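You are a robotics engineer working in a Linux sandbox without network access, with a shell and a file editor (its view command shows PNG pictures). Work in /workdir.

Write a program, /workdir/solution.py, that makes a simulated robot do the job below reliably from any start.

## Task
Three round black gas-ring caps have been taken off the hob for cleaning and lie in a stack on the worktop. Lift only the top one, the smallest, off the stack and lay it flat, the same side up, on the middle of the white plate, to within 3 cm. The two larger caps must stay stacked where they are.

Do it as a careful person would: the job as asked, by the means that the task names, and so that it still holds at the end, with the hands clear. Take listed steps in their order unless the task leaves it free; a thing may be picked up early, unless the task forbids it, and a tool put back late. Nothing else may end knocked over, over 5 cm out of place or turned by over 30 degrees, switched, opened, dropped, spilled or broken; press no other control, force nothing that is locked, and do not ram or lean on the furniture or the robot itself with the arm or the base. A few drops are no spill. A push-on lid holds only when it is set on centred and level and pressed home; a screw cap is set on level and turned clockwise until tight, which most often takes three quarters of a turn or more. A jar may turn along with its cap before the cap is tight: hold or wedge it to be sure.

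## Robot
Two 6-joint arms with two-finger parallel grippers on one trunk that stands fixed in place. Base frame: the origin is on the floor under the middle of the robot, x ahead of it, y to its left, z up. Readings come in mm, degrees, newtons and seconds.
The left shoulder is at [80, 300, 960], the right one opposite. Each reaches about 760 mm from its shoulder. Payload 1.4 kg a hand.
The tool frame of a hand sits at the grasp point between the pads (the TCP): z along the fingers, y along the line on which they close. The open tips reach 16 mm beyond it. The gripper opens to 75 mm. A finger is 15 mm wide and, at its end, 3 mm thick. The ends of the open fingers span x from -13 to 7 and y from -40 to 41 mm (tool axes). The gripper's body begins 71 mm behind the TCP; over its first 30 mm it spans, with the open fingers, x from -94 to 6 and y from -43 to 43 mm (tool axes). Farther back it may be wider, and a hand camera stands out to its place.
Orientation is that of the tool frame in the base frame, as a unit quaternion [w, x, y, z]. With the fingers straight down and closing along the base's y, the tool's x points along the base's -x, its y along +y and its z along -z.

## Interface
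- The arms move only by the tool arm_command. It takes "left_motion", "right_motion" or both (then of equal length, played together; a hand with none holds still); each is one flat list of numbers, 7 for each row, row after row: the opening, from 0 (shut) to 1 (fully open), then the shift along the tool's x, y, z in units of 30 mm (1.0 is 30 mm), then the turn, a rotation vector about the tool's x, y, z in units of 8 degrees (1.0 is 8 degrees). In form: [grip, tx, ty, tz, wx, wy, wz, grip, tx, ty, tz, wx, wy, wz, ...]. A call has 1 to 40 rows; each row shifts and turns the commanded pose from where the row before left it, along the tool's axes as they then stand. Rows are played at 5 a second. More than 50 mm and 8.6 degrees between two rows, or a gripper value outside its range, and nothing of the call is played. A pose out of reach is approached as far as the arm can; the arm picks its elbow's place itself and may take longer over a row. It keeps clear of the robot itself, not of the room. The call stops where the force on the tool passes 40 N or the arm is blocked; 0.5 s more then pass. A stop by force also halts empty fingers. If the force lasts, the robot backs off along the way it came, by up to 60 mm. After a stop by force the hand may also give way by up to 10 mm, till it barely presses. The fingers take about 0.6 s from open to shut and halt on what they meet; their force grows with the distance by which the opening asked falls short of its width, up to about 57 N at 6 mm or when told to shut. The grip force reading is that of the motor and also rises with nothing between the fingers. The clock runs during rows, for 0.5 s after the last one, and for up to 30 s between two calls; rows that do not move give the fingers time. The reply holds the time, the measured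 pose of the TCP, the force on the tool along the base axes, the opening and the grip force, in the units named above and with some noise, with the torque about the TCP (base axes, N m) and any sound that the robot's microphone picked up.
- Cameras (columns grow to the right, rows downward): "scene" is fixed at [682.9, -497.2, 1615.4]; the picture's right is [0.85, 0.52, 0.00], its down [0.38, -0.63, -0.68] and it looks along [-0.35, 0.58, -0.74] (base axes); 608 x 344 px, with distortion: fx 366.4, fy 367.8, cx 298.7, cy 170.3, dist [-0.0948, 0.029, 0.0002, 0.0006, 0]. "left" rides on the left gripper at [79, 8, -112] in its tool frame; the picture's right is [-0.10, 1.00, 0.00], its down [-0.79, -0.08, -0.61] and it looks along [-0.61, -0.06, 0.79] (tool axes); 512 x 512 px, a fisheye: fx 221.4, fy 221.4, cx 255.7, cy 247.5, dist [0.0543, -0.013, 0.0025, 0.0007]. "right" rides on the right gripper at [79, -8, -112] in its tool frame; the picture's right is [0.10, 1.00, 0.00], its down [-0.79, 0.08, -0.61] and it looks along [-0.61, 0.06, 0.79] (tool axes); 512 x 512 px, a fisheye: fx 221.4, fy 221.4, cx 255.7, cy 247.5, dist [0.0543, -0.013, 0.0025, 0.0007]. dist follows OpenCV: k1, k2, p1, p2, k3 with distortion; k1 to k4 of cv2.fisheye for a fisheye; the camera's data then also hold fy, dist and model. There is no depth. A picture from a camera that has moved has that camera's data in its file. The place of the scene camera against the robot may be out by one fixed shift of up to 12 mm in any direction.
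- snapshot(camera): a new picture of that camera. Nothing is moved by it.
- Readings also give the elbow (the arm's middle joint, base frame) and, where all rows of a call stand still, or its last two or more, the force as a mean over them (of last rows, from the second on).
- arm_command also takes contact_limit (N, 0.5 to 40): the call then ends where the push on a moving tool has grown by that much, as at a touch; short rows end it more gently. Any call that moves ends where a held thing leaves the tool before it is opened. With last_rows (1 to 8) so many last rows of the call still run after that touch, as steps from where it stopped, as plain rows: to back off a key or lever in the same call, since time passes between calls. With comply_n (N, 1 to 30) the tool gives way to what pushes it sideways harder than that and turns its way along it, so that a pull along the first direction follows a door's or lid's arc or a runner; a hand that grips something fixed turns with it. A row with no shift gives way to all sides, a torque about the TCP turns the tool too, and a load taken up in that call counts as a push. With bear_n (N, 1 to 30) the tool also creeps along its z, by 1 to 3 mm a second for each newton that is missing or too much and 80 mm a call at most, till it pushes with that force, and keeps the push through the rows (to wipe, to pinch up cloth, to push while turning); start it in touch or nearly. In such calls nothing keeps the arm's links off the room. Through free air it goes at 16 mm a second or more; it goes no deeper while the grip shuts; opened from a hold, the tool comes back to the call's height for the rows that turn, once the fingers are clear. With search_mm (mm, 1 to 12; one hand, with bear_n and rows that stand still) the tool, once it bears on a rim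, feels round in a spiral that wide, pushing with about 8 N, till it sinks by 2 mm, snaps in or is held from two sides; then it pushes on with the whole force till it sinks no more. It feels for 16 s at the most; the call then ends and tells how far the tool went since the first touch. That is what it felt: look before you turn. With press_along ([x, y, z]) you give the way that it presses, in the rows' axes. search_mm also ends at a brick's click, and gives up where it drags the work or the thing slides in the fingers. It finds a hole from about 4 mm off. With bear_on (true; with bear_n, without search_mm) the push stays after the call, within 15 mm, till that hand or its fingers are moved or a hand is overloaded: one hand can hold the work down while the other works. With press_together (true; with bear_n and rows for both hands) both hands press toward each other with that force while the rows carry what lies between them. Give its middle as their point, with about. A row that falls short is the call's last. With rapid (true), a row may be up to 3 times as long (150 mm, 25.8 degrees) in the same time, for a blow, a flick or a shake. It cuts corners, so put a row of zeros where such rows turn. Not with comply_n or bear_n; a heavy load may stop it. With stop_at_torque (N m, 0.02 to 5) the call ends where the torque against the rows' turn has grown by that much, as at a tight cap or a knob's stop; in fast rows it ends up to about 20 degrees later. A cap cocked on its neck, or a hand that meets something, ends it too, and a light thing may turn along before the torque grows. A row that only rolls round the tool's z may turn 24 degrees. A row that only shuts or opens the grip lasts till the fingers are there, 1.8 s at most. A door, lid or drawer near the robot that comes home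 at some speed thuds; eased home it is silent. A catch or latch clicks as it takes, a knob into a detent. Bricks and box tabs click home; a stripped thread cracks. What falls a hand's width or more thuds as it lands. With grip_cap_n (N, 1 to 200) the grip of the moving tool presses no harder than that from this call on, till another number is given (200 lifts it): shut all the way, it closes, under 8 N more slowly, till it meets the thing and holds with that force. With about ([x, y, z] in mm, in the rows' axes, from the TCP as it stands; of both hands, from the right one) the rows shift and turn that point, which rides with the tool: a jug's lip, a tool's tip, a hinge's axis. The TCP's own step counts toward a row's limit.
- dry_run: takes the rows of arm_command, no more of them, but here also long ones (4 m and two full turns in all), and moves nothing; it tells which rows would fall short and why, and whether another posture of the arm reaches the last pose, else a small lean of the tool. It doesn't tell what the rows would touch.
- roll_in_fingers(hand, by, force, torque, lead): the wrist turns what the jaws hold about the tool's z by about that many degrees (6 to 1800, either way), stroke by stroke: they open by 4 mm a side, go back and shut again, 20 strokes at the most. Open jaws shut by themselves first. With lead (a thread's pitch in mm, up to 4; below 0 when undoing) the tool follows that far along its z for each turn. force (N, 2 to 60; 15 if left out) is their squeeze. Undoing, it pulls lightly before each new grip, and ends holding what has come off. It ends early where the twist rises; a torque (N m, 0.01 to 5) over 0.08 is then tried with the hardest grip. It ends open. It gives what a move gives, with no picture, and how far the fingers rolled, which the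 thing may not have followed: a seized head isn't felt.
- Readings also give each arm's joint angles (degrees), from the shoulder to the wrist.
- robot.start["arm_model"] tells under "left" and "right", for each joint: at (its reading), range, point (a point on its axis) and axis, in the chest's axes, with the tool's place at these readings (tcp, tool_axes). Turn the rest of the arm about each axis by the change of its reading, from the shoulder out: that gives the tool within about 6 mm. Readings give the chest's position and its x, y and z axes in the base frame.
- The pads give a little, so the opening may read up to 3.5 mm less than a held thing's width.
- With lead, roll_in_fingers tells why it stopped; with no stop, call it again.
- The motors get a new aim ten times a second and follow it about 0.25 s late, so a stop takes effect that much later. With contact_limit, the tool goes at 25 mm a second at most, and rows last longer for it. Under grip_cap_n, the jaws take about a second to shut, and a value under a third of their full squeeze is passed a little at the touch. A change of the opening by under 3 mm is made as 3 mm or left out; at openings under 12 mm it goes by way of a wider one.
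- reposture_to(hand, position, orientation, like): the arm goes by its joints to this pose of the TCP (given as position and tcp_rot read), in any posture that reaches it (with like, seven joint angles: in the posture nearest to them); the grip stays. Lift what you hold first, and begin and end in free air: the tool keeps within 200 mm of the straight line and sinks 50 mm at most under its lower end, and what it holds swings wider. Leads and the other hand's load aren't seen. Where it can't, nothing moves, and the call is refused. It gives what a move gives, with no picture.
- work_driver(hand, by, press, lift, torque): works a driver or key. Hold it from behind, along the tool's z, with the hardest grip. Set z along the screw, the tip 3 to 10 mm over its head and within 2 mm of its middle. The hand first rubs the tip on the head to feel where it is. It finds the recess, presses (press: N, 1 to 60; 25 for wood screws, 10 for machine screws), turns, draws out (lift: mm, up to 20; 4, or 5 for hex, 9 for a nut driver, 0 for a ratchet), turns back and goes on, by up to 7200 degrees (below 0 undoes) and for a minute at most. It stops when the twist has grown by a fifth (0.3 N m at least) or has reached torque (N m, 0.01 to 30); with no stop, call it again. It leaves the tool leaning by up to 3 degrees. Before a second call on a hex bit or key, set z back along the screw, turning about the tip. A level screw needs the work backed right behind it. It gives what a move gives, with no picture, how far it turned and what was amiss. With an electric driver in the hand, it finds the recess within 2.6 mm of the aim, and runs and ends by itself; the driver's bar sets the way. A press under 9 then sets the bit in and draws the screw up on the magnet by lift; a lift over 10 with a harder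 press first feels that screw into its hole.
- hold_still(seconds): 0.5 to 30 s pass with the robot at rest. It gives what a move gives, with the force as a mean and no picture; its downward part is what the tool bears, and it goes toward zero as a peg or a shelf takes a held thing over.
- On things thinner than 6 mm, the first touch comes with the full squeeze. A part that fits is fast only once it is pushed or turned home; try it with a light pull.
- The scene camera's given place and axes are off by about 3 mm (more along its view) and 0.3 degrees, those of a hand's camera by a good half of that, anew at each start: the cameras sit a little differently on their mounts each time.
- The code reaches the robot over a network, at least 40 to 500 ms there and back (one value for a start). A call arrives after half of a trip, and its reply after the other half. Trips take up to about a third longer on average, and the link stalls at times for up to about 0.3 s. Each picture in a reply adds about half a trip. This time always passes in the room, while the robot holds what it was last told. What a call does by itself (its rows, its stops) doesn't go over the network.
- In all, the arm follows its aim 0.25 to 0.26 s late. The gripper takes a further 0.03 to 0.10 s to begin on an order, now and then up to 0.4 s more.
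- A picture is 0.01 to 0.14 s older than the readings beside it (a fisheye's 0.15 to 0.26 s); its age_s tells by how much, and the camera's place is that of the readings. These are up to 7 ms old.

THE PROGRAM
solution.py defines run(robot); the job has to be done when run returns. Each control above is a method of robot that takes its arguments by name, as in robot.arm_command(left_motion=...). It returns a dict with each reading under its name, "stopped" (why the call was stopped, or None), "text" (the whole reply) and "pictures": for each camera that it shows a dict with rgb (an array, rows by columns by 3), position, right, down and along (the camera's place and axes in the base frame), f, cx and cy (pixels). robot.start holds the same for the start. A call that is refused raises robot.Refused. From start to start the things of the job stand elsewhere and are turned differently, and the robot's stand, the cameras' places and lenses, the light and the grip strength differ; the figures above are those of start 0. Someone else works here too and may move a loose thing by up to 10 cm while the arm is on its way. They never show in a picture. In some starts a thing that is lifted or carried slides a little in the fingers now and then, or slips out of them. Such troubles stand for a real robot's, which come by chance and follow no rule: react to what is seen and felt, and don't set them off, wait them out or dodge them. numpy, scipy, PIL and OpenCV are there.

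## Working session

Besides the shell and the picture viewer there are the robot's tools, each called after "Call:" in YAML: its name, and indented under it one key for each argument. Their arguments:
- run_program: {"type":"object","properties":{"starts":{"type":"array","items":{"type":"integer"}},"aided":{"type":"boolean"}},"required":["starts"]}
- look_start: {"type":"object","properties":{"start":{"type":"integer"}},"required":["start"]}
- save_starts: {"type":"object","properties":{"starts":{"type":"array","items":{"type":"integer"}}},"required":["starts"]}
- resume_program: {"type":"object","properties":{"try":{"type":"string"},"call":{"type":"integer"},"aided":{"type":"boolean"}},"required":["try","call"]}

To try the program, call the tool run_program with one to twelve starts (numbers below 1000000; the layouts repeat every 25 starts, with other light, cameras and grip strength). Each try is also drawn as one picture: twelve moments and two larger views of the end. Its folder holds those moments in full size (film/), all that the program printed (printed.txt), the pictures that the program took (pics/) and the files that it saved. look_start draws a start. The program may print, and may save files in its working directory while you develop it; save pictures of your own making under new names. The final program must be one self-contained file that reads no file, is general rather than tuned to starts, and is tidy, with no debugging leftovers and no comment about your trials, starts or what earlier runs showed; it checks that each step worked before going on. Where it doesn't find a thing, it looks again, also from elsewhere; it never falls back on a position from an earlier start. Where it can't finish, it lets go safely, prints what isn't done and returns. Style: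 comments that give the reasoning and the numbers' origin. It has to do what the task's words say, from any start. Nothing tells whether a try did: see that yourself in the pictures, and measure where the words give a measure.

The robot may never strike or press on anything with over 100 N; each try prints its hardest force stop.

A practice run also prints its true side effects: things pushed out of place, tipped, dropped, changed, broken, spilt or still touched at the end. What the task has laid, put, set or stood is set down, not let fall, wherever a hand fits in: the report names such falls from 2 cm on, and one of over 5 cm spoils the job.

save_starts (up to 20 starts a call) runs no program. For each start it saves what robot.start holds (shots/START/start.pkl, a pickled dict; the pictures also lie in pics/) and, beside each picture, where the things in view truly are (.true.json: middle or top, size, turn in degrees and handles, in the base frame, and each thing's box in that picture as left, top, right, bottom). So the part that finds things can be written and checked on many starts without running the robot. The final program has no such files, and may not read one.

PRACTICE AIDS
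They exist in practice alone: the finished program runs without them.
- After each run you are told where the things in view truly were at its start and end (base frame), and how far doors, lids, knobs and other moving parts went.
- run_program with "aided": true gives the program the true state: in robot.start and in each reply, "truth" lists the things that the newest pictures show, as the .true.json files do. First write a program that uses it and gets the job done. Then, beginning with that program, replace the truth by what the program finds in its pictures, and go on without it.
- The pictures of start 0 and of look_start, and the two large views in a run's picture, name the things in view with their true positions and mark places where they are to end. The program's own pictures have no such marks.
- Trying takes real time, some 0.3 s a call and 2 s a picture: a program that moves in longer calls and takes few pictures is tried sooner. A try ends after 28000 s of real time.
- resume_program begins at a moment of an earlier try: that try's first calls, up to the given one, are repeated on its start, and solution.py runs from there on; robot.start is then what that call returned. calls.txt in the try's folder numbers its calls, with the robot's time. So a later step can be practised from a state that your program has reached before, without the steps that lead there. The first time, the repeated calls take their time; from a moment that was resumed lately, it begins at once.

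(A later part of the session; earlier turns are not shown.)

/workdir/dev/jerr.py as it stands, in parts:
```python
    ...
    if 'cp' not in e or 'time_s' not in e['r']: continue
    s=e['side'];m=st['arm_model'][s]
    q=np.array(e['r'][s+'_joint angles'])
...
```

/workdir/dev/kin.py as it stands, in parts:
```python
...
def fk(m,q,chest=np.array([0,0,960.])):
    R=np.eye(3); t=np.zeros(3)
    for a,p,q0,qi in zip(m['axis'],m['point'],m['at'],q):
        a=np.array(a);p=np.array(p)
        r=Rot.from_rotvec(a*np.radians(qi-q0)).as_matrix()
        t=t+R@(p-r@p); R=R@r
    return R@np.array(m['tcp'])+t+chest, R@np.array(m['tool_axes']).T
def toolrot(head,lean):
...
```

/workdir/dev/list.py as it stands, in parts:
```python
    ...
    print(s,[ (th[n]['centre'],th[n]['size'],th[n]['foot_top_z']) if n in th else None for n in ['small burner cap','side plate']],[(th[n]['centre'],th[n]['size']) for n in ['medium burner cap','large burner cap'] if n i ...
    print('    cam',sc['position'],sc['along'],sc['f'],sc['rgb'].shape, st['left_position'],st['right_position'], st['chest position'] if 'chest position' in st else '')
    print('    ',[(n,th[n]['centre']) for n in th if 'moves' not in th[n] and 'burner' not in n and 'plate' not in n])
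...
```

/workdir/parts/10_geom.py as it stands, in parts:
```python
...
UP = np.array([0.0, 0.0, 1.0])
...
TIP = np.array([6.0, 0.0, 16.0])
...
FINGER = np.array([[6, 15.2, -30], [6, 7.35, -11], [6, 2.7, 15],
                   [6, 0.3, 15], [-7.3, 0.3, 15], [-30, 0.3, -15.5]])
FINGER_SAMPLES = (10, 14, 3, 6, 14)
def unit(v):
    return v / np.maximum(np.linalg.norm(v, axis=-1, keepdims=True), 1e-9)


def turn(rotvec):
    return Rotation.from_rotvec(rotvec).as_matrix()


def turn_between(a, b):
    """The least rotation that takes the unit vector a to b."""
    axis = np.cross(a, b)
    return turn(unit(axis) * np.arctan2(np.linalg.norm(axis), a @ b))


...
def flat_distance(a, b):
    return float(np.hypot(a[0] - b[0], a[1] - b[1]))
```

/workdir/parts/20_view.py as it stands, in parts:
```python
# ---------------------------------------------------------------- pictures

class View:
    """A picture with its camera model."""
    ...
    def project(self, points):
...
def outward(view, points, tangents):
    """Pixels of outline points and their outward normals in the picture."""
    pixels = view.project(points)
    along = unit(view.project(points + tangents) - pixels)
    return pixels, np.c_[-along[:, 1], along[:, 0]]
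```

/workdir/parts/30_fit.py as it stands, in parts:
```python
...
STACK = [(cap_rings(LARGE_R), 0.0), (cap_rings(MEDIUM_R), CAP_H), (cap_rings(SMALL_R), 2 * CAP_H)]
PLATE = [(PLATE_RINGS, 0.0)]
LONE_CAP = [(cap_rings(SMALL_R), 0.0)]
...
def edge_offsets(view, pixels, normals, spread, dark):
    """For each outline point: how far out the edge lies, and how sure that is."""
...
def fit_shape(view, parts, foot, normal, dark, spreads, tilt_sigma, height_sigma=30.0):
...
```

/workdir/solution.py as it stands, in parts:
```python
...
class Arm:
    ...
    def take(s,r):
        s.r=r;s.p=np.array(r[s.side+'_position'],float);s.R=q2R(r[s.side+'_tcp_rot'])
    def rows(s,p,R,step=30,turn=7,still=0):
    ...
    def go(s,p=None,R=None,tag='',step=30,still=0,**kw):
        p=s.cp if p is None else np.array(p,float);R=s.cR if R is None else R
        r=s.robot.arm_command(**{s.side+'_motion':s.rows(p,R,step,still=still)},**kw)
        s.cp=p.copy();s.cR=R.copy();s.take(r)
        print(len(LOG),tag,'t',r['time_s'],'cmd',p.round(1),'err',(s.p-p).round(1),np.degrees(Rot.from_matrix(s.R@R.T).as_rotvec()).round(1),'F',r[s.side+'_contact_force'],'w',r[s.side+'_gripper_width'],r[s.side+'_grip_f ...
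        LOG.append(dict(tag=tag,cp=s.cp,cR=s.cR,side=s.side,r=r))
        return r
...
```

View /workdir/dev/v.png

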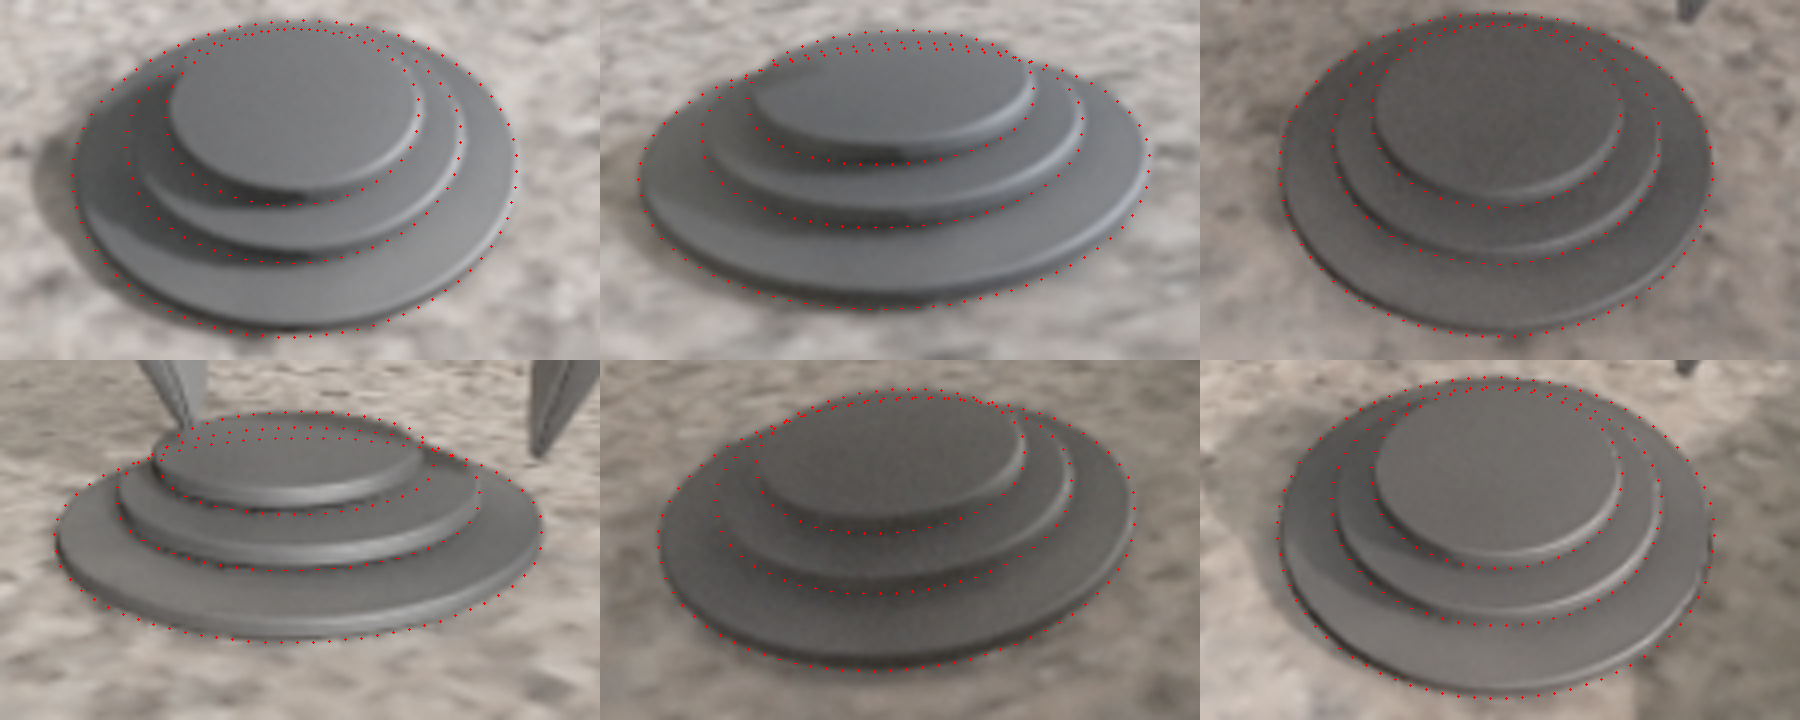

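```bash
cd /workdir; cat > parts/50_arm.py <<'E'
# ---------------------------------------------------------------- arms

JOINTS = [0, 1, 3, 4, 5, 6]            # the third of the seven readings is no joint


class Arm:
    """One arm. Poses are (point between the fingertips, true tool axes)."""

    def __init__(self, robot, side):
        self.robot, self.side = robot, side
        model = robot.start["arm_model"][side]
        chest_axes = np.array(robot.start["chest axes"], float)
        chest = np.array(robot.start["chest position"], float)
        self.home = np.array(model["at"], float)[JOINTS]
        self.limits = np.array(model["range"], float)[JOINTS]
        self.pivots = chest + np.array(model["point"])[JOINTS] @ chest_axes
        self.shafts = unit(np.array(model["axis"])[JOINTS] @ chest_axes)
        self.home_axes = Rotation.from_matrix((np.array(model["tool_axes"]) @ chest_axes).T).as_matrix()
        self.home_tip = chest + np.array(model["tcp"]) @ chest_axes + self.home_axes @ TIP
        self.base = self.pivots[0]

        self.twist = np.eye(3)         # from the tool axes as read to the true ones
        self.read(robot.start)
        self.aim = (self.tip, self.read_axes)
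        self.grip = 1.0
        friction = np.array([0.2, 0.55, 0.6, 0.35, 0.2, 0.3])
        self.lead = np.array([-friction, friction])

        view = View(robot.start["pictures"][side])
        self.camera_axes = self.axes.T @ view.axes
        self.camera_given = self.axes.T @ (view.position - self.tip) + TIP
        self.camera_place = self.camera_given
        self.finger_views = []
        self.calibrate(robot.start["pictures"][side])

    def read(self, reply):
        w, x, y, z = reply[self.side + "_tcp_rot"]
        self.read_axes = Rotation.from_quat([x, y, z, w]).as_matrix()
        self.tip = np.array(reply[self.side + "_position"], float) + self.read_axes @ TIP
        self.width = float(reply[self.side + "_gripper_width"])

    @property
    def axes(self):
        return self.read_axes @ self.twist

    def forward(self, angles):
        """Tip, tool axes and Jacobian (per radian) at these joint angles."""
        rot, shift, shafts, pivots = np.eye(3), np.zeros(3), [], []
        turns = turn(self.shafts * np.radians(angles - self.home)[:, None])
        for shaft, pivot, joint in zip(self.shafts, self.pivots, turns):
            shafts.append(rot @ shaft)
            pivots.append(rot @ pivot + shift)
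            shift, rot = shift + rot @ (pivot - joint @ pivot), rot @ joint
        tip = rot @ self.home_tip + shift
        return tip, rot @ self.home_axes, np.c_[np.cross(shafts, tip - np.array(pivots)), shafts].T

    def angles_for(self, tip, axes, seed=None):
        """Joint angles for a pose, or None if it is out of reach."""
        angles = self.home if seed is None else seed
        for _ in range(40):
            at, rot, jacobian = self.forward(angles)
            miss = np.r_[tip - at, Rotation.from_matrix(axes @ self.twist.T @ rot.T).as_rotvec()]
            if np.abs(miss * [1, 1, 1, 300, 300, 300]).max() < 0.01:
                return angles
            step = np.degrees(np.linalg.lstsq(jacobian, miss, rcond=None)[0])
            angles = np.clip(angles + step * min(1, 15 / np.abs(step).max()), *self.limits.T)
        return None

    def facing(self, point, lean):
        """Tool axes leaning outward from the shoulder, with the fingertips level."""
        heading = np.arctan2(point[1] - self.base[1], point[0] - self.base[0])
        return turn(heading * UP) @ turn([0, -np.radians(lean), 0]) @ np.diag([-1.0, 1.0, -1.0])

    def send(self, poses, **options):
        """Play poses (as the motors read them), one row each. False if cut short."""
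        rows = []
        for tip, axes in poses:
            last_tip, last_axes = self.aim
            shift = last_axes.T @ ((tip - axes @ TIP) - (last_tip - last_axes @ TIP))
            spin = Rotation.from_matrix(last_axes.T @ axes).as_rotvec(degrees=True)
            rows += [self.grip, *(shift / 30), *(spin / 8)]
            self.aim = (tip, axes)
        reply = self.robot.arm_command(**{self.side + "_motion": [float(v) for v in rows]}, **options)
        self.read(reply)
        if reply["stopped"] or "out of reach" in reply["text"]:
            self.aim = (self.tip, self.read_axes)
            return False
        return True

    def move(self, tip, axes, step=12.0):
        """Go straight to a pose, easing in and out; step is the longest row in mm."""
        spin = Rotation.from_matrix(axes @ self.axes.T).as_rotvec()
        length = max(np.linalg.norm(tip - self.tip) / step, np.degrees(np.linalg.norm(spin)) / 4.5)
        count = int(np.clip(np.ceil(1.6 * length), 2, 38))
        path = [None]
        for share in 0.5 - 0.5 * np.cos(np.linspace(0, np.pi, count + 1)):
            path.append(self.angles_for(self.tip + share * (tip - self.tip),
                                        turn(share * spin) @ self.axes, path[-1]))
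        path = np.array(path[1:])
        # Each joint is led by its friction in the way that it goes next.
        ahead = path[np.minimum(np.arange(count) + 3, count)] - path[np.maximum(np.arange(count) - 3, 0)]
        drive = np.clip(ahead / 0.12, -1, 1)
        middle, half = self.lead.mean(axis=0), (self.lead[1] - self.lead[0]) / 2
        led = path[1:] + middle + half * drive
        done = self.send([self.forward(q)[:2] for q in [*led, led[-1], path[-1] + middle + 0.3 * half * drive[-1]]])
        short = path[-1] - self.angles_for(self.tip, self.axes, path[-1])
        for j in np.flatnonzero((np.abs(drive[-1]) == 1) & done):
            way = int(drive[-1, j] > 0)
            self.lead[way, j] += 0.6 * np.clip(short[j], -0.5, 0.5)
        trace("move", tip, "err", self.tip - tip, "dq", path[-1] - path[0], "short", short, "lead", self.lead[:, 1:4].ravel())
        return done

    def set_opening(self, width, **options):
        self.grip = width / 75.0
        self.send([self.aim] * 3, **options)

    # -- the hand's camera

    def calibrate(self, picture):
        """Find where the camera truly sits by the outline of the open fingers."""
        view = View(picture)
        view.axes = self.camera_axes
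        self.finger_views.append((view, self.width))
        for spread in (4, 3, 2, 1.5, 1):
            weight, pull = np.eye(3) / 4, (self.camera_given - self.camera_place) / 4
            for view, width in self.finger_views:
                view.position = self.camera_place
                points, tangents = finger_outline(width)
                pixels, normals = outward(view, points, tangents)
                offsets, sure, _ = edge_offsets(view, pixels, normals, spread, dark=True)
                slopes = np.array([10 * ((view.project(points - d) - pixels) * normals).sum(axis=1)
                                   for d in 0.1 * np.eye(3)]).T
                sure = sure / (1 + (2 * offsets / spread) ** 2)
                weight += slopes.T @ (slopes * sure[:, None])
                pull += slopes.T @ (sure * offsets)
            self.camera_place = self.camera_place + np.linalg.solve(weight, pull)

    def look(self, calibrate=False):
        picture = self.robot.snapshot(camera=self.side)["pictures"][self.side]
        if calibrate:
            self.calibrate(picture)
        view = View(picture)
        view.position, view.axes = self.camera_place, self.camera_axes
        for corners in gripper_blocks(self.width):
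            hull = cv2.convexHull(np.round(view.project(corners)).astype(np.int32))
            cv2.fillConvexPoly(view.free, hull, 0)
            cv2.polylines(view.free, [hull], True, 0, 5)
        view.position = self.tip + self.axes @ (self.camera_place - TIP)
        view.axes = self.axes @ self.camera_axes
        return view

    def level(self, normal, point):
        """Take a seen normal for true up; gives the seen point in the levelled frame."""
        fix = turn_between(normal, UP)
        self.twist = self.read_axes.T @ fix @ self.axes
        return self.tip + fix @ (point - self.tip)


def finger_outline(width):
    points, tangents = [], []
    for side in (1, -1):
        corners = (FINGER + [0, width / 2, 0]) * [1, side, 1]
        for a, b, count in zip(corners, corners[1:], FINGER_SAMPLES):
            points += [a + (b - a) * (i + 0.5) / count for i in range(count)]
            tangents += [side * unit(b - a)] * count
    return np.array(points), np.array(tangents)


def gripper_blocks(width):
    """Corners of convex blocks that cover the gripper in its own camera's picture."""
    finger = np.vstack([FINGER, [[6, 27, -47], [-60, 0, -45]]]) + [0, width / 2, 0]
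    body = np.array([[x, y, z] for x, z in ((6, -47), (-60, -42), (-20, -200)) for y in (-66, 66)], float)
    return finger, finger * [1, -1, 1], body


E
cat > dev/trace.py <<'E'

import pickle as _pk
np.set_printoptions(suppress=True, linewidth=250, precision=2)
_LOG, _TXT = [], []
def trace(*a):
    _TXT.append("[%d] " % (len(_LOG) - 1) + " ".join("%.2f" % x if isinstance(x, float) else str(x) for x in a))
class _Spy:
    def __init__(s, robot):
        s._r = robot; s.start = robot.start; s.Refused = robot.Refused; s.last_truth = {}
        s._note("start", {}, robot.start)
    def _note(s, name, kw, r):
        _LOG.append(dict(name=name, kw=kw, r=r))
        for t in r.get("truth", []): s.last_truth[t["name"]] = t
        if r.get("stopped"): trace("STOPPED", r["stopped"])
        for k in r:
            if "sound" in k or "reach" in k or "heard" in k: trace("NOTE", k, r[k])
    def __getattr__(s, name):
        def call(**kw):
            r = getattr(s._r, name)(**kw); s._note(name, kw, r); return r
        return call
_run = run
def run(robot):
    try: _run(_Spy(robot))
    finally:
        _pk.dump(_LOG, open("log.pkl", "wb")); open("trace.txt", "w").write("\n".join(_TXT) + "\n")
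E
cat > dev/exp3.py <<'E'
def run(robot):
    T=lambda n: np.array(robot.last_truth[n]['centre'])
    c=T('large burner cap'); pl=T('side plate')
    arms=[Arm(robot,s) for s in ('left','right')]
    need=lambda a:max(flat_distance(c,a.base),flat_distance(pl,a.base))
    a=min(arms,key=need)
    lean=float(np.clip(np.interp(need(a),[500,550,600,645],[22,32,42,50]),25,50))
    trace(a.side,need(a),lean,a.camera_given-a.camera_place)
    a.move(a.tip+[-10,0,90],a.axes,30)
    c[2]=900; u=unit((c-a.base)*[1,1,0])
    a.move(c+[0,0,90]-50*u,a.facing(c,lean),30)
    v=a.look(True); c=T('large burner cap'); c[2]=900
    f,n,m=max((fit_shape(v,STACK,c+[dx,dy,0],UP,True,(8,8,6,4,3,2,1.5,1),3) for dx in (-20,0,20) for dy in (-20,0,20)),key=lambda x:x[2])
    f=a.level(n,f)
    def see(cal=False,sig=2):
        nonlocal f
        v=a.look(cal)
        f,n,m=fit_shape(v,STACK,f,UP,True,(4,3,2,1.5,1,1),sig)
        f=a.level(n,f);R=a.facing(f,0)
        trace('SEE tip-foot (out,side,up)',(R.T@(a.tip-f))*[-1,1,-1],'roll',np.degrees(a.axes[2,1]),'n',np.degrees(n[:2]),'m',m,'foot',f,'cal',a.camera_given-a.camera_place,'w',a.width,T('small burner cap'),T('medium burner cap'))
    a.set_opening(56)
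    for h in (45,24,20):
        a.move(f+h*UP,a.facing(f,lean),8); see(h>22)
    for h in (16,13,12,11,10,9,8,6):
        a.move(f+h*UP,a.facing(f,lean),3); see(sig=.5)
    for h in (11,11):
        a.move(f+h*UP,a.facing(f,lean),3); see(sig=.5)
    a.set_opening(0); see(sig=.5)
    a.move(f+22*UP,a.facing(f,lean),3); a.look(); trace('w',a.width,robot.last_truth['small burner cap'])
    a.move(f+45*UP,a.facing(f,lean),6); a.look(); trace('w',a.width,robot.last_truth['small burner cap'])
    pl=T('side plate');pl[2]=f[2]
    a.move(pl+45*UP,a.facing(pl,lean),15); v=a.look(); trace('w',a.width,robot.last_truth['small burner cap'])
    p,n,m=fit_shape(v,PLATE,pl,UP,False,(12,12,8,8,6,4,3,2,1.5,1),2)
    trace('plate',p,n,m)
    for h in (25,14,10,8,6,4,2):
        a.move(p+h*UP,a.facing(p,lean),4); v=a.look()
        p,n,m=fit_shape(v,PLATE,p,n,False,(4,3,2,1.5,1),1)
        trace('PLATE',a.tip-p,p,np.degrees(n[:2]),m,'w',a.width,{k:robot.last_truth['small burner cap'].get(k) for k in ('centre','tilt','foot_top_z')})
    a.set_opening(58)
    a.move(p+50*UP,a.facing(p,lean),8);a.look()
E
cat parts/10_geom.py parts/20_view.py parts/30_fit.py parts/50_arm.py dev/exp3.py dev/trace.py > solution.py; python3 -c "import solution"
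```

```text
(no output)
```

Call:
run_program:
  starts: [0,3,4]
  aided: true

```text
start 0: the program ran to its end; ended at 65 s after 55 calls; force stops 0; side effects: none; picture: runs/005_start0/film.png
truly, at the start (base frame, mm): small burner cap middle [470.0, 254.0, 914.0], turned -90.0 degrees; side plate middle [472.0, -56.0, 910.0], turned -32.0 degrees; oven mode dial middle [337.0, 205.0, 806.0], turned to 0.0 degrees (shut 0.0, open 270.0); large burner cap middle [470.0, 254.0, 903.0], turned -90.0 degrees; medium burner cap middle [470.0, 254.0, 908.0], turned -90.0 degrees; oven temperature dial middle [337.0, -135.0, 806.0], turned to 0.0 degrees (shut 0.0, open 260.0); top kitchen unit drawer middle [597.0, -542.0, 778.0], slid to 0.0 (shut 0.0, open 475.0); front left knob middle [677.0, 155.0, 916.0], turned to 0.0 degrees (shut 0.0, open 160.0); whisk middle [645.0, 540.0, 927.0], turned 86.0 degrees; front right knob middle [677.0, -85.0, 916.0], turned to 0.0 degrees (shut 0.0, open 160.0); back left knob middle [677.0, 75.0, 916.0], turned to 0.0 degrees (shut 0.0, open 160.0)
truly, at the end (base frame, mm): small burner cap middle [444.0, -87.0, 909.0], turned -128.0 degrees; side plate middle [472.0, -56.0, 910.0], turned -32.0 degrees; oven temperature dial middle [337.0, -135.0, 806.0], turned to 0.0 degrees (shut 0.0, open 260.0); front right knob middle [677.0, -85.0, 916.0], turned to 0.0 degrees (shut 0.0, open 160.0); back right knob middle [677.0, -5.0, 916.0], turned to 0.0 degrees (shut 0.0, open 160.0); back left knob middle [677.0, 75.0, 916.0], turned to 0.0 degrees (shut 0.0, open 160.0); front left knob middle [677.0, 155.0, 916.0], turned to 0.0 degrees (shut 0.0, open 160.0); large burner cap middle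 [470.0, 254.0, 903.0], turned -90.0 degrees; medium burner cap middle [473.0, 255.0, 908.0], turned -90.0 degrees; oven mode dial middle [337.0, 205.0, 806.0], turned to 0.0 degrees (shut 0.0, open 270.0); golden pancake middle [849.0, -91.0, 960.0]; top kitchen unit drawer middle [597.0, -542.0, 778.0], slid to 0.0 (shut 0.0, open 475.0); frying pan middle [942.0, -107.0, 977.0], turned -4.0 degrees
truly, parts that move: oven mode dial turns from 0 (shut) to 270 (open) degrees: 0 at the start, 0 to 0 on the way, 0 at the end; oven temperature dial turns from 0 (shut) to 260 (open) degrees: 0 at the start, 0 to 0 on the way, 0 at the end; top kitchen unit drawer slides from 0 (shut) to 475 (open) mm: 0 at the start, 0 to 0 on the way, 0 at the end; front left knob turns from 0 (shut) to 160 (open) degrees: 0 at the start, 0 to 0 on the way, 0 at the end; front right knob turns from 0 (shut) to 160 (open) degrees: 0 at the start, 0 to 0 on the way, 0 at the end; back left knob turns from 0 (shut) to 160 (open) degrees: 0 at the start, 0 to 0 on the way, 0 at the end; back right knob turns from 0 (shut) to 160 (open) degrees: 0 at the start, 0 to 0 on the way, 0 at the end; oven door turns from 0 (shut) to 88 (open) degrees: -0 at the start, -0 to -0 on the way, -0 at the end

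start 3: the program ran to its end; ended at 76 s after 55 calls; force stops 0; side effects: none; picture: runs/005_start3/film.png
truly, at the start (base frame, mm): small burner cap middle [520.0, 248.0, 914.0], turned -90.0 degrees; side plate middle [589.0, -83.0, 910.0], turned 2.0 degrees; oven mode dial middle [387.0, 255.0, 806.0], turned to 0.0 degrees (shut 0.0, open 270.0); large burner cap middle [520.0, 248.0, 903.0], turned -90.0 degrees; medium burner cap middle [520.0, 248.0, 908.0], turned -90.0 degrees; oven temperature dial middle [387.0, -85.0, 806.0], turned to 0.0 degrees (shut 0.0, open 260.0); top kitchen unit drawer middle [647.0, -492.0, 778.0], slid to 0.0 (shut 0.0, open 475.0); front left knob middle [727.0, 205.0, 916.0], turned to 0.0 degrees (shut 0.0, open 160.0); oven door middle [416.0, 85.0, 520.0], turned to -0.0 degrees (shut 0.0, open 88.0)
truly, at the end (base frame, mm): small burner cap middle [551.0, 96.0, 903.0], turned -100.0 degrees; side plate middle [589.0, -83.0, 910.0], turned 2.0 degrees; front right knob middle [727.0, -35.0, 916.0], turned to 0.0 degrees (shut 0.0, open 160.0); back right knob middle [727.0, 45.0, 916.0], turned to 0.0 degrees (shut 0.0, open 160.0); oven temperature dial middle [387.0, -85.0, 806.0], turned to 0.0 degrees (shut 0.0, open 260.0); back left knob middle [727.0, 125.0, 916.0], turned to 0.0 degrees (shut 0.0, open 160.0); golden pancake middle [899.0, -41.0, 960.0]; front left knob middle [727.0, 205.0, 916.0], turned to 0.0 degrees (shut 0.0, open 160.0); medium burner cap middle [520.0, 248.0, 908.0], turned -90.0 degrees; large burner cap middle [520.0, 248.0, 903.0], turned -90.0 degrees; frying pan middle [992.0, -57.0, 977.0], turned -4.0 degrees; right pan support middle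 [982.0, -53.0, 921.0], turned -90.0 degrees; top kitchen unit drawer middle [647.0, -492.0, 778.0], slid to 0.0 (shut 0.0, open 475.0); oven mode dial middle [387.0, 255.0, 806.0], turned to 0.0 degrees (shut 0.0, open 270.0)
truly, parts that move: oven mode dial turns from 0 (shut) to 270 (open) degrees: 0 at the start, 0 to 0 on the way, 0 at the end; oven temperature dial turns from 0 (shut) to 260 (open) degrees: 0 at the start, 0 to 0 on the way, 0 at the end; top kitchen unit drawer slides from 0 (shut) to 475 (open) mm: 0 at the start, 0 to 0 on the way, 0 at the end; front left knob turns from 0 (shut) to 160 (open) degrees: 0 at the start, 0 to 0 on the way, 0 at the end; oven door turns from 0 (shut) to 88 (open) degrees: -0 at the start, -0 to -0 on the way, -0 at the end; back left knob turns from 0 (shut) to 160 (open) degrees: 0 at the start, 0 to 0 on the way, 0 at the end; back right knob turns from 0 (shut) to 160 (open) degrees: 0 at the start, 0 to 0 on the way, 0 at the end; front right knob turns from 0 (shut) to 160 (open) degrees: 0 at the start, 0 to 0 on the way, 0 at the end

start 4: the program ran to its end; ended at 61 s after 55 calls; force stops 0; side effects: none; picture: runs/005_start4/film.png
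truly, at the start (base frame, mm): small burner cap middle [470.0, -57.0, 914.0], turned -90.0 degrees; side plate middle [469.0, -387.0, 910.0], turned -73.0 degrees; oven mode dial middle [337.0, 205.0, 806.0], turned to 0.0 degrees (shut 0.0, open 270.0); oven temperature dial middle [337.0, -135.0, 806.0], turned to 0.0 degrees (shut 0.0, open 260.0); large burner cap middle [470.0, -57.0, 903.0], turned -90.0 degrees; medium burner cap middle [470.0, -57.0, 908.0], turned -90.0 degrees; top kitchen unit drawer middle [597.0, -542.0, 778.0], slid to 0.0 (shut 0.0, open 475.0); front left knob middle [677.0, 155.0, 916.0], turned to 0.0 degrees (shut 0.0, open 160.0); whisk middle [645.0, 540.0, 927.0], turned 86.0 degrees; front right knob middle [677.0, -85.0, 916.0], turned to 0.0 degrees (shut 0.0, open 160.0); back left knob middle [677.0, 75.0, 916.0], turned to 0.0 degrees (shut 0.0, open 160.0)
truly, at the end (base frame, mm): small burner cap middle [469.0, -387.0, 909.0], turned -133.0 degrees; side plate middle [469.0, -387.0, 910.0], turned -73.0 degrees; oven mode dial middle [337.0, 205.0, 806.0], turned to 0.0 degrees (shut 0.0, open 270.0); top kitchen unit drawer middle [597.0, -542.0, 778.0], slid to 0.0 (shut 0.0, open 475.0); oven temperature dial middle [337.0, -135.0, 806.0], turned to 0.0 degrees (shut 0.0, open 260.0); large burner cap middle [470.0, -57.0, 903.0], turned -90.0 degrees; medium burner cap middle [469.0, -54.0, 908.0], turned -89.0 degrees; front right knob middle [677.0, -85.0, 916.0], turned to 0.0 degrees (shut 0.0, open 160.0); bamboo board middle [762.0, -610.0, 909.0], turned -90.0 degrees; second kitchen unit drawer middle [597.0, -542.0, 635.0], slid to 0.0 (shut 0.0, open 475.0); front left knob middle [677.0, 155.0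, 916.0], turned to 0.0 degrees (shut 0.0, open 160.0); whisk middle [645.0, 540.0, 927.0], turned 86.0 degrees; fork middle [750.0, -652.0, 929.0], turned -2.0 degrees; back left knob middle [677.0, 75.0, 916.0], turned to 0.0 degrees (shut 0.0, open 160.0); back right knob middle [677.0, -5.0, 916.0], turned to 0.0 degrees (shut 0.0, open 160.0); spoon middle [750.0, -695.0, 927.0], turned 1.0 degrees
truly, parts that move: oven mode dial turns from 0 (shut) to 270 (open) degrees: 0 at the start, 0 to 0 on the way, 0 at the end; oven temperature dial turns from 0 (shut) to 260 (open) degrees: 0 at the start, 0 to 0 on the way, 0 at the end; top kitchen unit drawer slides from 0 (shut) to 475 (open) mm: 0 at the start, 0 to 0 on the way, 0 at the end; front left knob turns from 0 (shut) to 160 (open) degrees: 0 at the start, 0 to 0 on the way, 0 at the end; front right knob turns from 0 (shut) to 160 (open) degrees: 0 at the start, 0 to 0 on the way, 0 at the end; back left knob turns from 0 (shut) to 160 (open) degrees: 0 at the start, 0 to 0 on the way, 0 at the end; back right knob turns from 0 (shut) to 160 (open) degrees: 0 at the start, 0 to 0 on the way, 0 at the end; oven door turns from 0 (shut) to 88 (open) degrees: -0 at the start, -0 to -0 on the way, -0 at the end
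```

```bash
cd /workdir; for s in 0 3 4; do echo == $s; grep -v ' move ' runs/005_start$s/trace.txt | sed -e 's/tip-foot (out,side,up)//; s/ n \[[^]]*\]//; s/foot \[[^]]*\] cal \[[^]]*\]//; s/.name.: .small burner cap.,//; s/.size.: \[[^]]*\],//; s/.foot_top.*//' | tr -s ' ' | awk 'NR>2' | cut -c1-130 | head -$([ $s = 4 ] && echo 30 || echo 19); done
```

```text
== 0
[8] SEE [-0.13 0.08 22.94] roll -0.41 m 0.91 w 55.90 [470. 254. 914.] [470. 254. 908.]
[10] SEE [ 1.08 0.03 19.38] roll -0.32 m 0.90 w 55.90 [470. 254. 914.] [470. 254. 908.]
[12] SEE [-0.01 -0.4 16.19] roll 0.06 m 0.90 w 55.90 [470. 254. 914.] [470. 254. 908.]
[14] SEE [ 0.11 -0.55 13.32] roll -0.09 m 0.89 w 55.90 [470. 254. 914.] [470. 254. 908.]
[16] SEE [ 0.17 -0. 12.73] roll -0.04 m 0.90 w 55.90 [470. 254. 914.] [470. 254. 908.]
[18] SEE [ 1.19 0.06 12.86] roll -0.10 m 0.92 w 55.90 [470. 254. 914.] [470. 254. 908.]
[20] SEE [ 0.86 0.06 12.51] roll 0.00 m 0.91 w 55.90 [470. 254. 914.] [470. 254. 908.]
[22] SEE [ 1.27 0.11 12.36] roll -0.03 m 0.91 w 55.90 [471. 254. 914.] [471. 254. 908.]
[24] SEE [ 2.2 0.1 12.18] roll 0.01 m 0.90 w 55.90 [471. 254. 914.] [471. 254. 908.]
[26] SEE [ 4.36 0.17 11.72] roll -0.05 m 0.89 w 55.90 [473. 254. 914.] [473. 254. 908.]
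[28] SEE [ 4.17 0.17 11.93] roll 0.03 m 0.89 w 55.90 [473. 254. 914.] [473. 254. 908.]
[30] SEE [ 2.75 0.14 11.94] roll 0.01 m 0.90 w 55.90 [473. 254. 914.] [473. 254. 908.]
[32] SEE [ 2.47 0.17 12.01] roll 0.02 m 0.90 w 44.40 [473. 254. 914.] [473. 255. 908.]
[34] w 44.40 { 'centre': [466.0, 255.0, 917.0], 'yaw': -91.0, 'tilt': 2, 
[36] w 44.40 { 'centre': [468.0, 255.0, 943.0], 'yaw': -91.0, 'tilt': 2, 
[38] w 44.40 { 'centre': [464.0, -60.0, 934.0], 'yaw': -125.0, 'tilt': 3, 
[38] plate [477.97 -48.63 898.73] [-0. 0.01 1. ] 0.84
[40] PLATE [-2.24 1.29 18.85] [477.84 -47.96 898.23] [-0.03 0.94] 0.86 w 44.40 {'centre': [469.0, -53.0, 923.0], 'tilt': 3, 
[41] STOPPED stopped in row 3 (left hand): the held thing left the tool; the commanded pose is now the measured one
== 3
[8] SEE [ 1.84 -0.16 24.44] roll -0.17 m 0.93 w 56.10 [520. 248. 914.] [520. 248. 908.]
[10] SEE [ 1.52 0.16 21.48] roll -0.01 m 0.92 w 56.10 [520. 248. 914.] [520. 248. 908.]
[12] SEE [-0.58 -0.7 16.23] roll -0.02 m 0.93 w 56.10 [520. 248. 914.] [520. 248. 908.]
[14] SEE [-0.03 -0.52 13.85] roll -0.11 m 0.93 w 56.10 [520. 248. 914.] [520. 248. 908.]
[16] SEE [ 1.8 -0.86 13.49] roll -0.13 m 0.93 w 56.10 [520. 248. 914.] [520. 248. 908.]
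[18] SEE [ 0.5 -0.91 12.27] roll -0.09 m 0.93 w 56.10 [520. 248. 914.] [520. 248. 908.]
[20] SEE [ 1.74 -0.17 12.26] roll 0.04 m 0.93 w 56.10 [520. 248. 914.] [520. 248. 908.]
[22] SEE [ 2.2 0.06 12.2 ] roll -0.01 m 0.93 w 56.10 [520. 248. 914.] [520. 248. 908.]
[24] SEE [ 3.91 0.1 12.1 ] roll 0.04 m 0.92 w 56.10 [520. 248. 914.] [520. 248. 908.]
[26] SEE [ 5.25 -0.05 12.12] roll -0.08 m 0.92 w 56.10 [520. 248. 914.] [520. 248. 908.]
[28] SEE [ 1.05 -0.22 12.21] roll -0.09 m 0.93 w 56.10 [520. 248. 914.] [520. 248. 908.]
[30] SEE [ 0.29 -0.2 12.23] roll -0.08 m 0.93 w 56.10 [520. 248. 914.] [520. 248. 908.]
[32] SEE [ 0.74 -0.2 12.06] roll -0.05 m 0.93 w 44.30 [521. 247. 914.] [520. 248. 908.]
[34] w 44.30 { 'centre': [516.0, 247.0, 917.0], 'yaw': -88.0, 'tilt': 1, 
[36] w 44.30 { 'centre': [517.0, 247.0, 944.0], 'yaw': -88.0, 'tilt': 1, 
[37] STOPPED stopped in row 20 (left hand): the held thing left the tool; the commanded pose is now the measured one
[38] w 0.00 { 'centre': [551.0, 96.0, 903.0], 'yaw': -100.0, 'tilt': 0, 
[38] plate [585.07 -88.36 916.06] [-0.01 0.03 1. ] 0.76
[40] PLATE [ 1.28 5.22 28.9 ] [583.87 -92.63 915.52] [-0.08 2.29] 0.67 w 0.00 {'centre': [551.0, 96.0, 903.0], 'tilt': 0, 
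== 4
[8] SEE [-1.15 0.69 20.17] roll -0.06 m 0.94 w 56.00 [470. -57. 914.] [470. -57. 908.]
[10] SEE [-0.14 1.13 22.24] roll 0.14 m 0.94 w 56.00 [470. -57. 914.] [470. -57. 908.]
[12] SEE [ 0.38 0.45 14.67] roll -0.04 m 0.94 w 56.00 [470. -57. 914.] [470. -57. 908.]
[14] SEE [-1. 0.22 12.24] roll -0.09 m 0.94 w 56.00 [470. -57. 914.] [470. -57. 908.]
[16] SEE [ 0.69 0.32 12.48] roll -0.09 m 0.94 w 56.00 [470. -57. 914.] [470. -57. 908.]
[18] SEE [ 0.36 0.12 12.1 ] roll 0.03 m 0.93 w 56.00 [470. -57. 914.] [470. -57. 908.]
[20] SEE [ 0.51 0.05 11.8 ] roll 0.07 m 0.94 w 56.00 [470. -57. 914.] [470. -57. 908.]
[22] SEE [ 0.65 0. 11.72] roll 0.03 m 0.93 w 56.00 [470. -57. 914.] [470. -57. 908.]
[24] SEE [ 0.8 -0.02 11.71] roll 0.01 m 0.94 w 56.00 [470. -57. 914.] [470. -57. 908.]
[26] SEE [ 0.99 -0.12 11.61] roll -0.04 m 0.94 w 56.00 [471. -57. 914.] [471. -57. 908.]
[28] SEE [ 0.31 -0.14 11.83] roll -0.06 m 0.94 w 56.00 [471. -57. 914.] [471. -57. 908.]
[30] SEE [ 0.36 -0.16 11.74] roll 0.02 m 0.94 w 56.00 [471. -57. 914.] [471. -57. 908.]
[32] SEE [ 1.17 -0.75 11.73] roll -0.26 m 0.94 w 44.50 [471. -57. 914.] [469. -54. 908.]
[34] w 44.50 { 'centre': [467.0, -58.0, 922.0], 'yaw': -90.0, 'tilt': 1, 
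[36] w 44.50 { 'centre': [467.0, -58.0, 946.0], 'yaw': -90.0, 'tilt': 1, 
[38] w 44.50 { 'centre': [469.0, -383.0, 943.0], 'yaw': -133.0, 'tilt': 1, 
[38] plate [ 469.42 -391.38 905.36] [-0. 0.01 1. ] 0.92
[40] PLATE [-1.33 0.05 20.22] [ 469.3 -390.11 904.75] [-0.16 0.98] 0.90 w 44.50 {'centre': [466.0, -387.0, 925.0], 'tilt': 1, 
[42] PLATE [-1.06 -0.99 10.85] [ 469.45 -388.79 904.94] [-0.3 1.1] 0.89 w 44.50 {'centre': [466.0, -388.0, 916.0], 'tilt': 1, 
[44] PLATE [-0.48 1.42 8.04] [ 469.81 -389.1 904.54] [-0.16 1.05] 0.87 w 44.50 {'centre': [467.0, -385.0, 913.0], 'tilt': 1, 
[46] PLATE [-0.14 0.96 9.17] [ 469.51 -389.63 903.21] [0.03 0.11] 0.86 w 44.50 {'centre': [467.0, -385.0, 912.0], 'tilt': 1, 
[48] PLATE [0.7 0.15 6.39] [ 469.51 -389.51 902.81] [0.16 0.07] 0.86 w 44.50 {'centre': [468.0, -386.0, 909.0], 'tilt': 0, 
[50] PLATE [1.13 0.02 6.36] [ 469.5 -389.42 902.64] [0.19 0.15] 0.87 w 44.50 {'centre': [468.0, -386.0, 909.0], 'tilt': 0, 
[52] PLATE [ 1.45 -0.12 6.34] [ 469.28 -389.68 902.56] [0.26 0.13] 0.86 w 44.50 {'centre': [469.0, -387.0, 909.0], 'tilt': 0, 
```

```bash
cd /workdir; cat > dev/crop.py <<'E'
import pickle,cv2,numpy as np,sys
# usage: crop.py zoom run:idx,idx ...
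z=float(sys.argv[1]);rows=[]
for a in sys.argv[2:]:
    r,ii=a.split(':');L=pickle.load(open(f'runs/{r}/log.pkl','rb'));row=[]
    for i in map(int,ii.split(',')):
        im=list(L[i]['r']['pictures'].values())[0]['rgb'][...,::-1]
        if im.shape[1]==512:
            w,h=int(220/z),int(150/z);im=im[215-h:215+h,256-w:256+w][::-1,::-1]
        im=cv2.resize((255*(im/255.)**0.7).astype(np.uint8),(440,300),interpolation=cv2.INTER_CUBIC)
        cv2.putText(im,f'{r}:{i}',(3,14),0,.5,(0,255,255),1);row.append(im)
    rows.append(np.hstack(row))
W=max(r.shape[1] for r in rows)
cv2.imwrite('dev/v.png',np.vstack([np.pad(r,((0,0),(0,W-r.shape[1]),(0,0))) for r in rows]))
E
python3 dev/crop.py 3.2 005_start0:32,36,40 005_start3:32,34,36 005_start4:32,36,40; python3 - <<'E'
import pickle
for s in (0,3,4):
    L=pickle.load(open(f'/workdir/runs/005_start{s}/log.pkl','rb'));sd='right' if s==4 else 'left'
    print([(i,L[i]['r']['time_s'],L[i]['r'][sd+'_gripper_width'],L[i]['r'][sd+'_grip_force']) for i in range(29,44,2)])
    for e in L:
        if e['r'].get('stopped'): print([l for l in e['r']['text'].split('\n') if l[:4] not in ('left','righ','ches')])
E
grep ' move ' runs/005_start0/trace.txt | tr -s ' ' | sed 's/move \[[^]]*\]//' | sed -n '1,7p;14,20p'
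```

```text
[(29, 32.6, 55.9, 0.1), (31, 34.3, 44.4, 57.1), (33, 36.7, 44.4, 57.2), (35, 39.5, 44.4, 57.0), (37, 47.5, 44.4, 56.5), (39, 49.9, 44.4, 57.2), (41, 51.8, 0.0, 38.4), (43, 53.4, 0.0, 39.2)]
['time_s: 51.8', 'stopped in row 3 (left hand): the held thing left the tool; the commanded pose is now the measured one']
[(29, 36.7, 56.1, 0.1), (31, 38.5, 44.3, 50.6), (33, 41.2, 44.3, 50.7), (35, 44.2, 44.3, 50.9), (37, 49.2, 0.0, 35.0), (39, 58.3, 0.0, 34.9), (41, 61.1, 0.0, 35.0), (43, 63.1, 0.0, 34.5)]
['time_s: 49.2', 'stopped in row 20 (left hand): the held thing left the tool; the commanded pose is now the measured one']
[(29, 31.0, 56.0, 0.1), (31, 32.5, 44.5, 56.9), (33, 34.7, 44.5, 57.0), (35, 37.2, 44.5, 57.5), (37, 45.4, 44.5, 57.0), (39, 47.7, 44.5, 56.4), (41, 49.4, 44.5, 56.8), (43, 50.9, 44.5, 57.0)]
[1]  err [ 0.27 -0.01 0.51] dq [ -0. -6.02 -14.42 20.44 0. -0. ] short [ 0.02 -0.17 0.26 -0.21 0. -0.1 ] lead [-0.65 -0.44 -0.35 0.55 0.6 0.22]
[2]  err [-2.27 0.25 -1.43] dq [ 6.42 -1.4 -2.29 -28. 0.34 0.14] short [ 0.09 0.2 -0.41 -0.12 0.19 0.05] lead [-0.53 -0.44 -0.42 0.55 0.35 0.22]
[5]  err [ 0.36 -0.18 0.5 ] dq [-0.79 15.28 -5.59 -6.92 0.04 0.07] short [ 0.04 0.18 -0.2 0.29 0.08 -0.21] lead [-0.53 -0.56 -0.25 0.66 0.35 0.22]
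[7]  err [-0.23 -0.47 -0.45] dq [ 0.97 0.99 2.76 -3.04 0.91 -0.23] short [ 0. 0.09 -0.25 0.24 0.2 0.15] lead [-0.53 -0.56 -0.1 0.71 0.2 0.22]
[9]  err [ 0.71 -0.14 -0.28] dq [ 0.23 0.65 -0.33 0.25 0.53 0.14] short [ 0.11 -0.19 0.2 -0.03 0.23 -0.14] lead [-0.53 -0.44 -0.1 0.6 0.2 0.2 ]
[11]  err [ 0.05 -0.07 0.28] dq [ 0.15 0.12 0.57 -0.46 0.29 -0.14] short [-0.04 0.08 -0.06 0.08 -0.05 0.1 ] lead [-0.53 -0.44 -0.05 0.6 0.16 0.2 ]
[13]  err [0.21 0.39 0.18] dq [-0.07 0.29 0.32 -0.45 -0.01 0.1 ] short [ 0.06 -0.01 0.05 -0.02 -0.03 -0.13] lead [-0.53 -0.44 -0.06 0.59 0.19 0.2 ]
[27]  err [4.25 0.15 1.01] dq [ 0.05 0.05 -0.21 1.25 0.06 0.03] short [ 0.07 -0.22 0.32 0.61 -0.03 0.06] lead [-0.53 -0.25 -0.21 1.24 1.24 0.5 ]
[29]  err [2.46 0.02 1.14] dq [ 0.02 -0.27 0.38 0.55 -0.01 0.06] short [ 0.02 0.39 -0.55 1.14 -0.05 -0.04] lead [-0.29 -0.25 -0.21 1.24 0.94 0.8 ]
[33]  err [-4.81 0.41 -5.75] dq [ 0.01 -0.34 -2.1 3.18 -0.04 -0.01] short [-0.1 -0.35 -0.53 -0.39 -0.18 -0.02] lead [-0.5 -0.55 -0.21 1.24 0.94 0.57]
[35]  err [-2.24 0.23 -3.03] dq [-0.1 -1.09 -4.85 4.67 -0.18 -0.02] short [ 0.02 -0.18 -0.28 -0.19 0.04 -0.05] lead [-0.61 -0.71 -0.21 1.24 0.94 0.45]
[37]  err [-1.32 1.74 -7.85] dq [ 34.57 36.68 -58.76 21.42 -0.02 -0.18] short [ 0.06 -0.63 -0.34 -0.16 0.05 0.01] lead [-0.61 -0.92 -0.21 0.94 0.94 0.36]
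[39]  err [-2.37 1.97 -6.64] dq [-0.94 -2.3 5.73 -4.57 0.05 0.01] short [-0.07 -0.73 0.16 -0.71 -0.21 -0.07] lead [-0.91 -0.92 -0.51 0.94 1.03 0.36]
[41]  err [-1.61 2.03 -3.03] dq [-0.11 -1.79 4.73 -4.23 -0.21 -0.07] short [ 0.04 0.06 -0.63 -0.04 -0.03 -0.02] lead [-0.91 -0.92 -0.51 0.94 1.03 0.36]
```

View /workdir/dev/v.png

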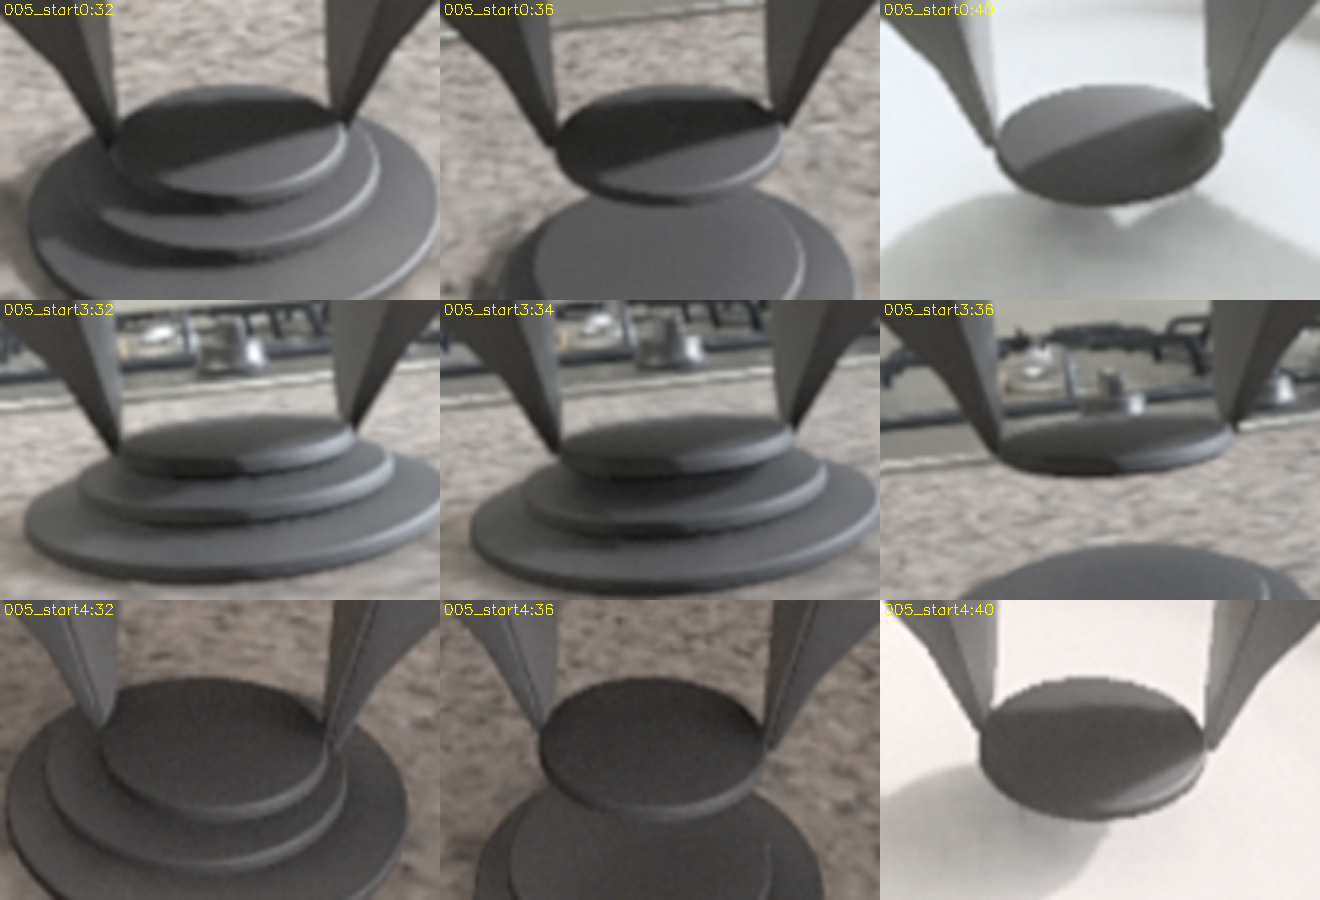

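```bash
cd /workdir; python3 - <<'E'
s=open('dev/exp3.py').read()
s=s[:s.index("    for h in (16,13")]
s+='''    lead=a.lead.copy()
    def held(tag):
        v=a.look()
        p,n,m=fit_shape(v,LONE_CAP,a.tip-UP,UP,True,(3,2,1.5,1,1),8)
        R=a.axes@turn([0,-np.radians(lean),0]).T
        trace('HELD',tag,_LOG[-2]['r']['time_s'],(R.T@(p-a.tip))*[-1,1,-1],np.degrees((R.T@n)[:2]),m,a.width,_LOG[-2]['r'][a.side+'_grip_force'],robot.last_truth['small burner cap']['tilt'])
    for force in (15,30,200):
        for h in (16,13,12,11.5):
            a.move(f+h*UP,a.facing(f,lean),3); see(sig=.5); a.lead=lead.copy()
        a.set_opening(0,grip_cap_n=force); a.set_opening(0)
        a.move(f+40*UP,a.facing(f,lean),5)
        sd=np.cross(UP,u)
        for k in range(5):
            g=f+40*UP-sd*(75+25*(k%2))
            if not a.move(g,a.facing(g,lean),4): return
            held(force)
        for h in (40,18):
            a.move(f+h*UP,a.facing(f,lean),8)
        lead=a.lead.copy()
        a.move(f+11*UP,a.facing(f,lean),3);a.lead=lead.copy()
        a.set_opening(58)
        a.move(f+24*UP,a.facing(f,lean),4); see()
'''
open('dev/exp4.py','w').write(s)
E
cat parts/10_geom.py parts/20_view.py parts/30_fit.py parts/50_arm.py dev/exp4.py dev/trace.py > solution.py; python3 -c "import solution"
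```

```text
(no output)
```

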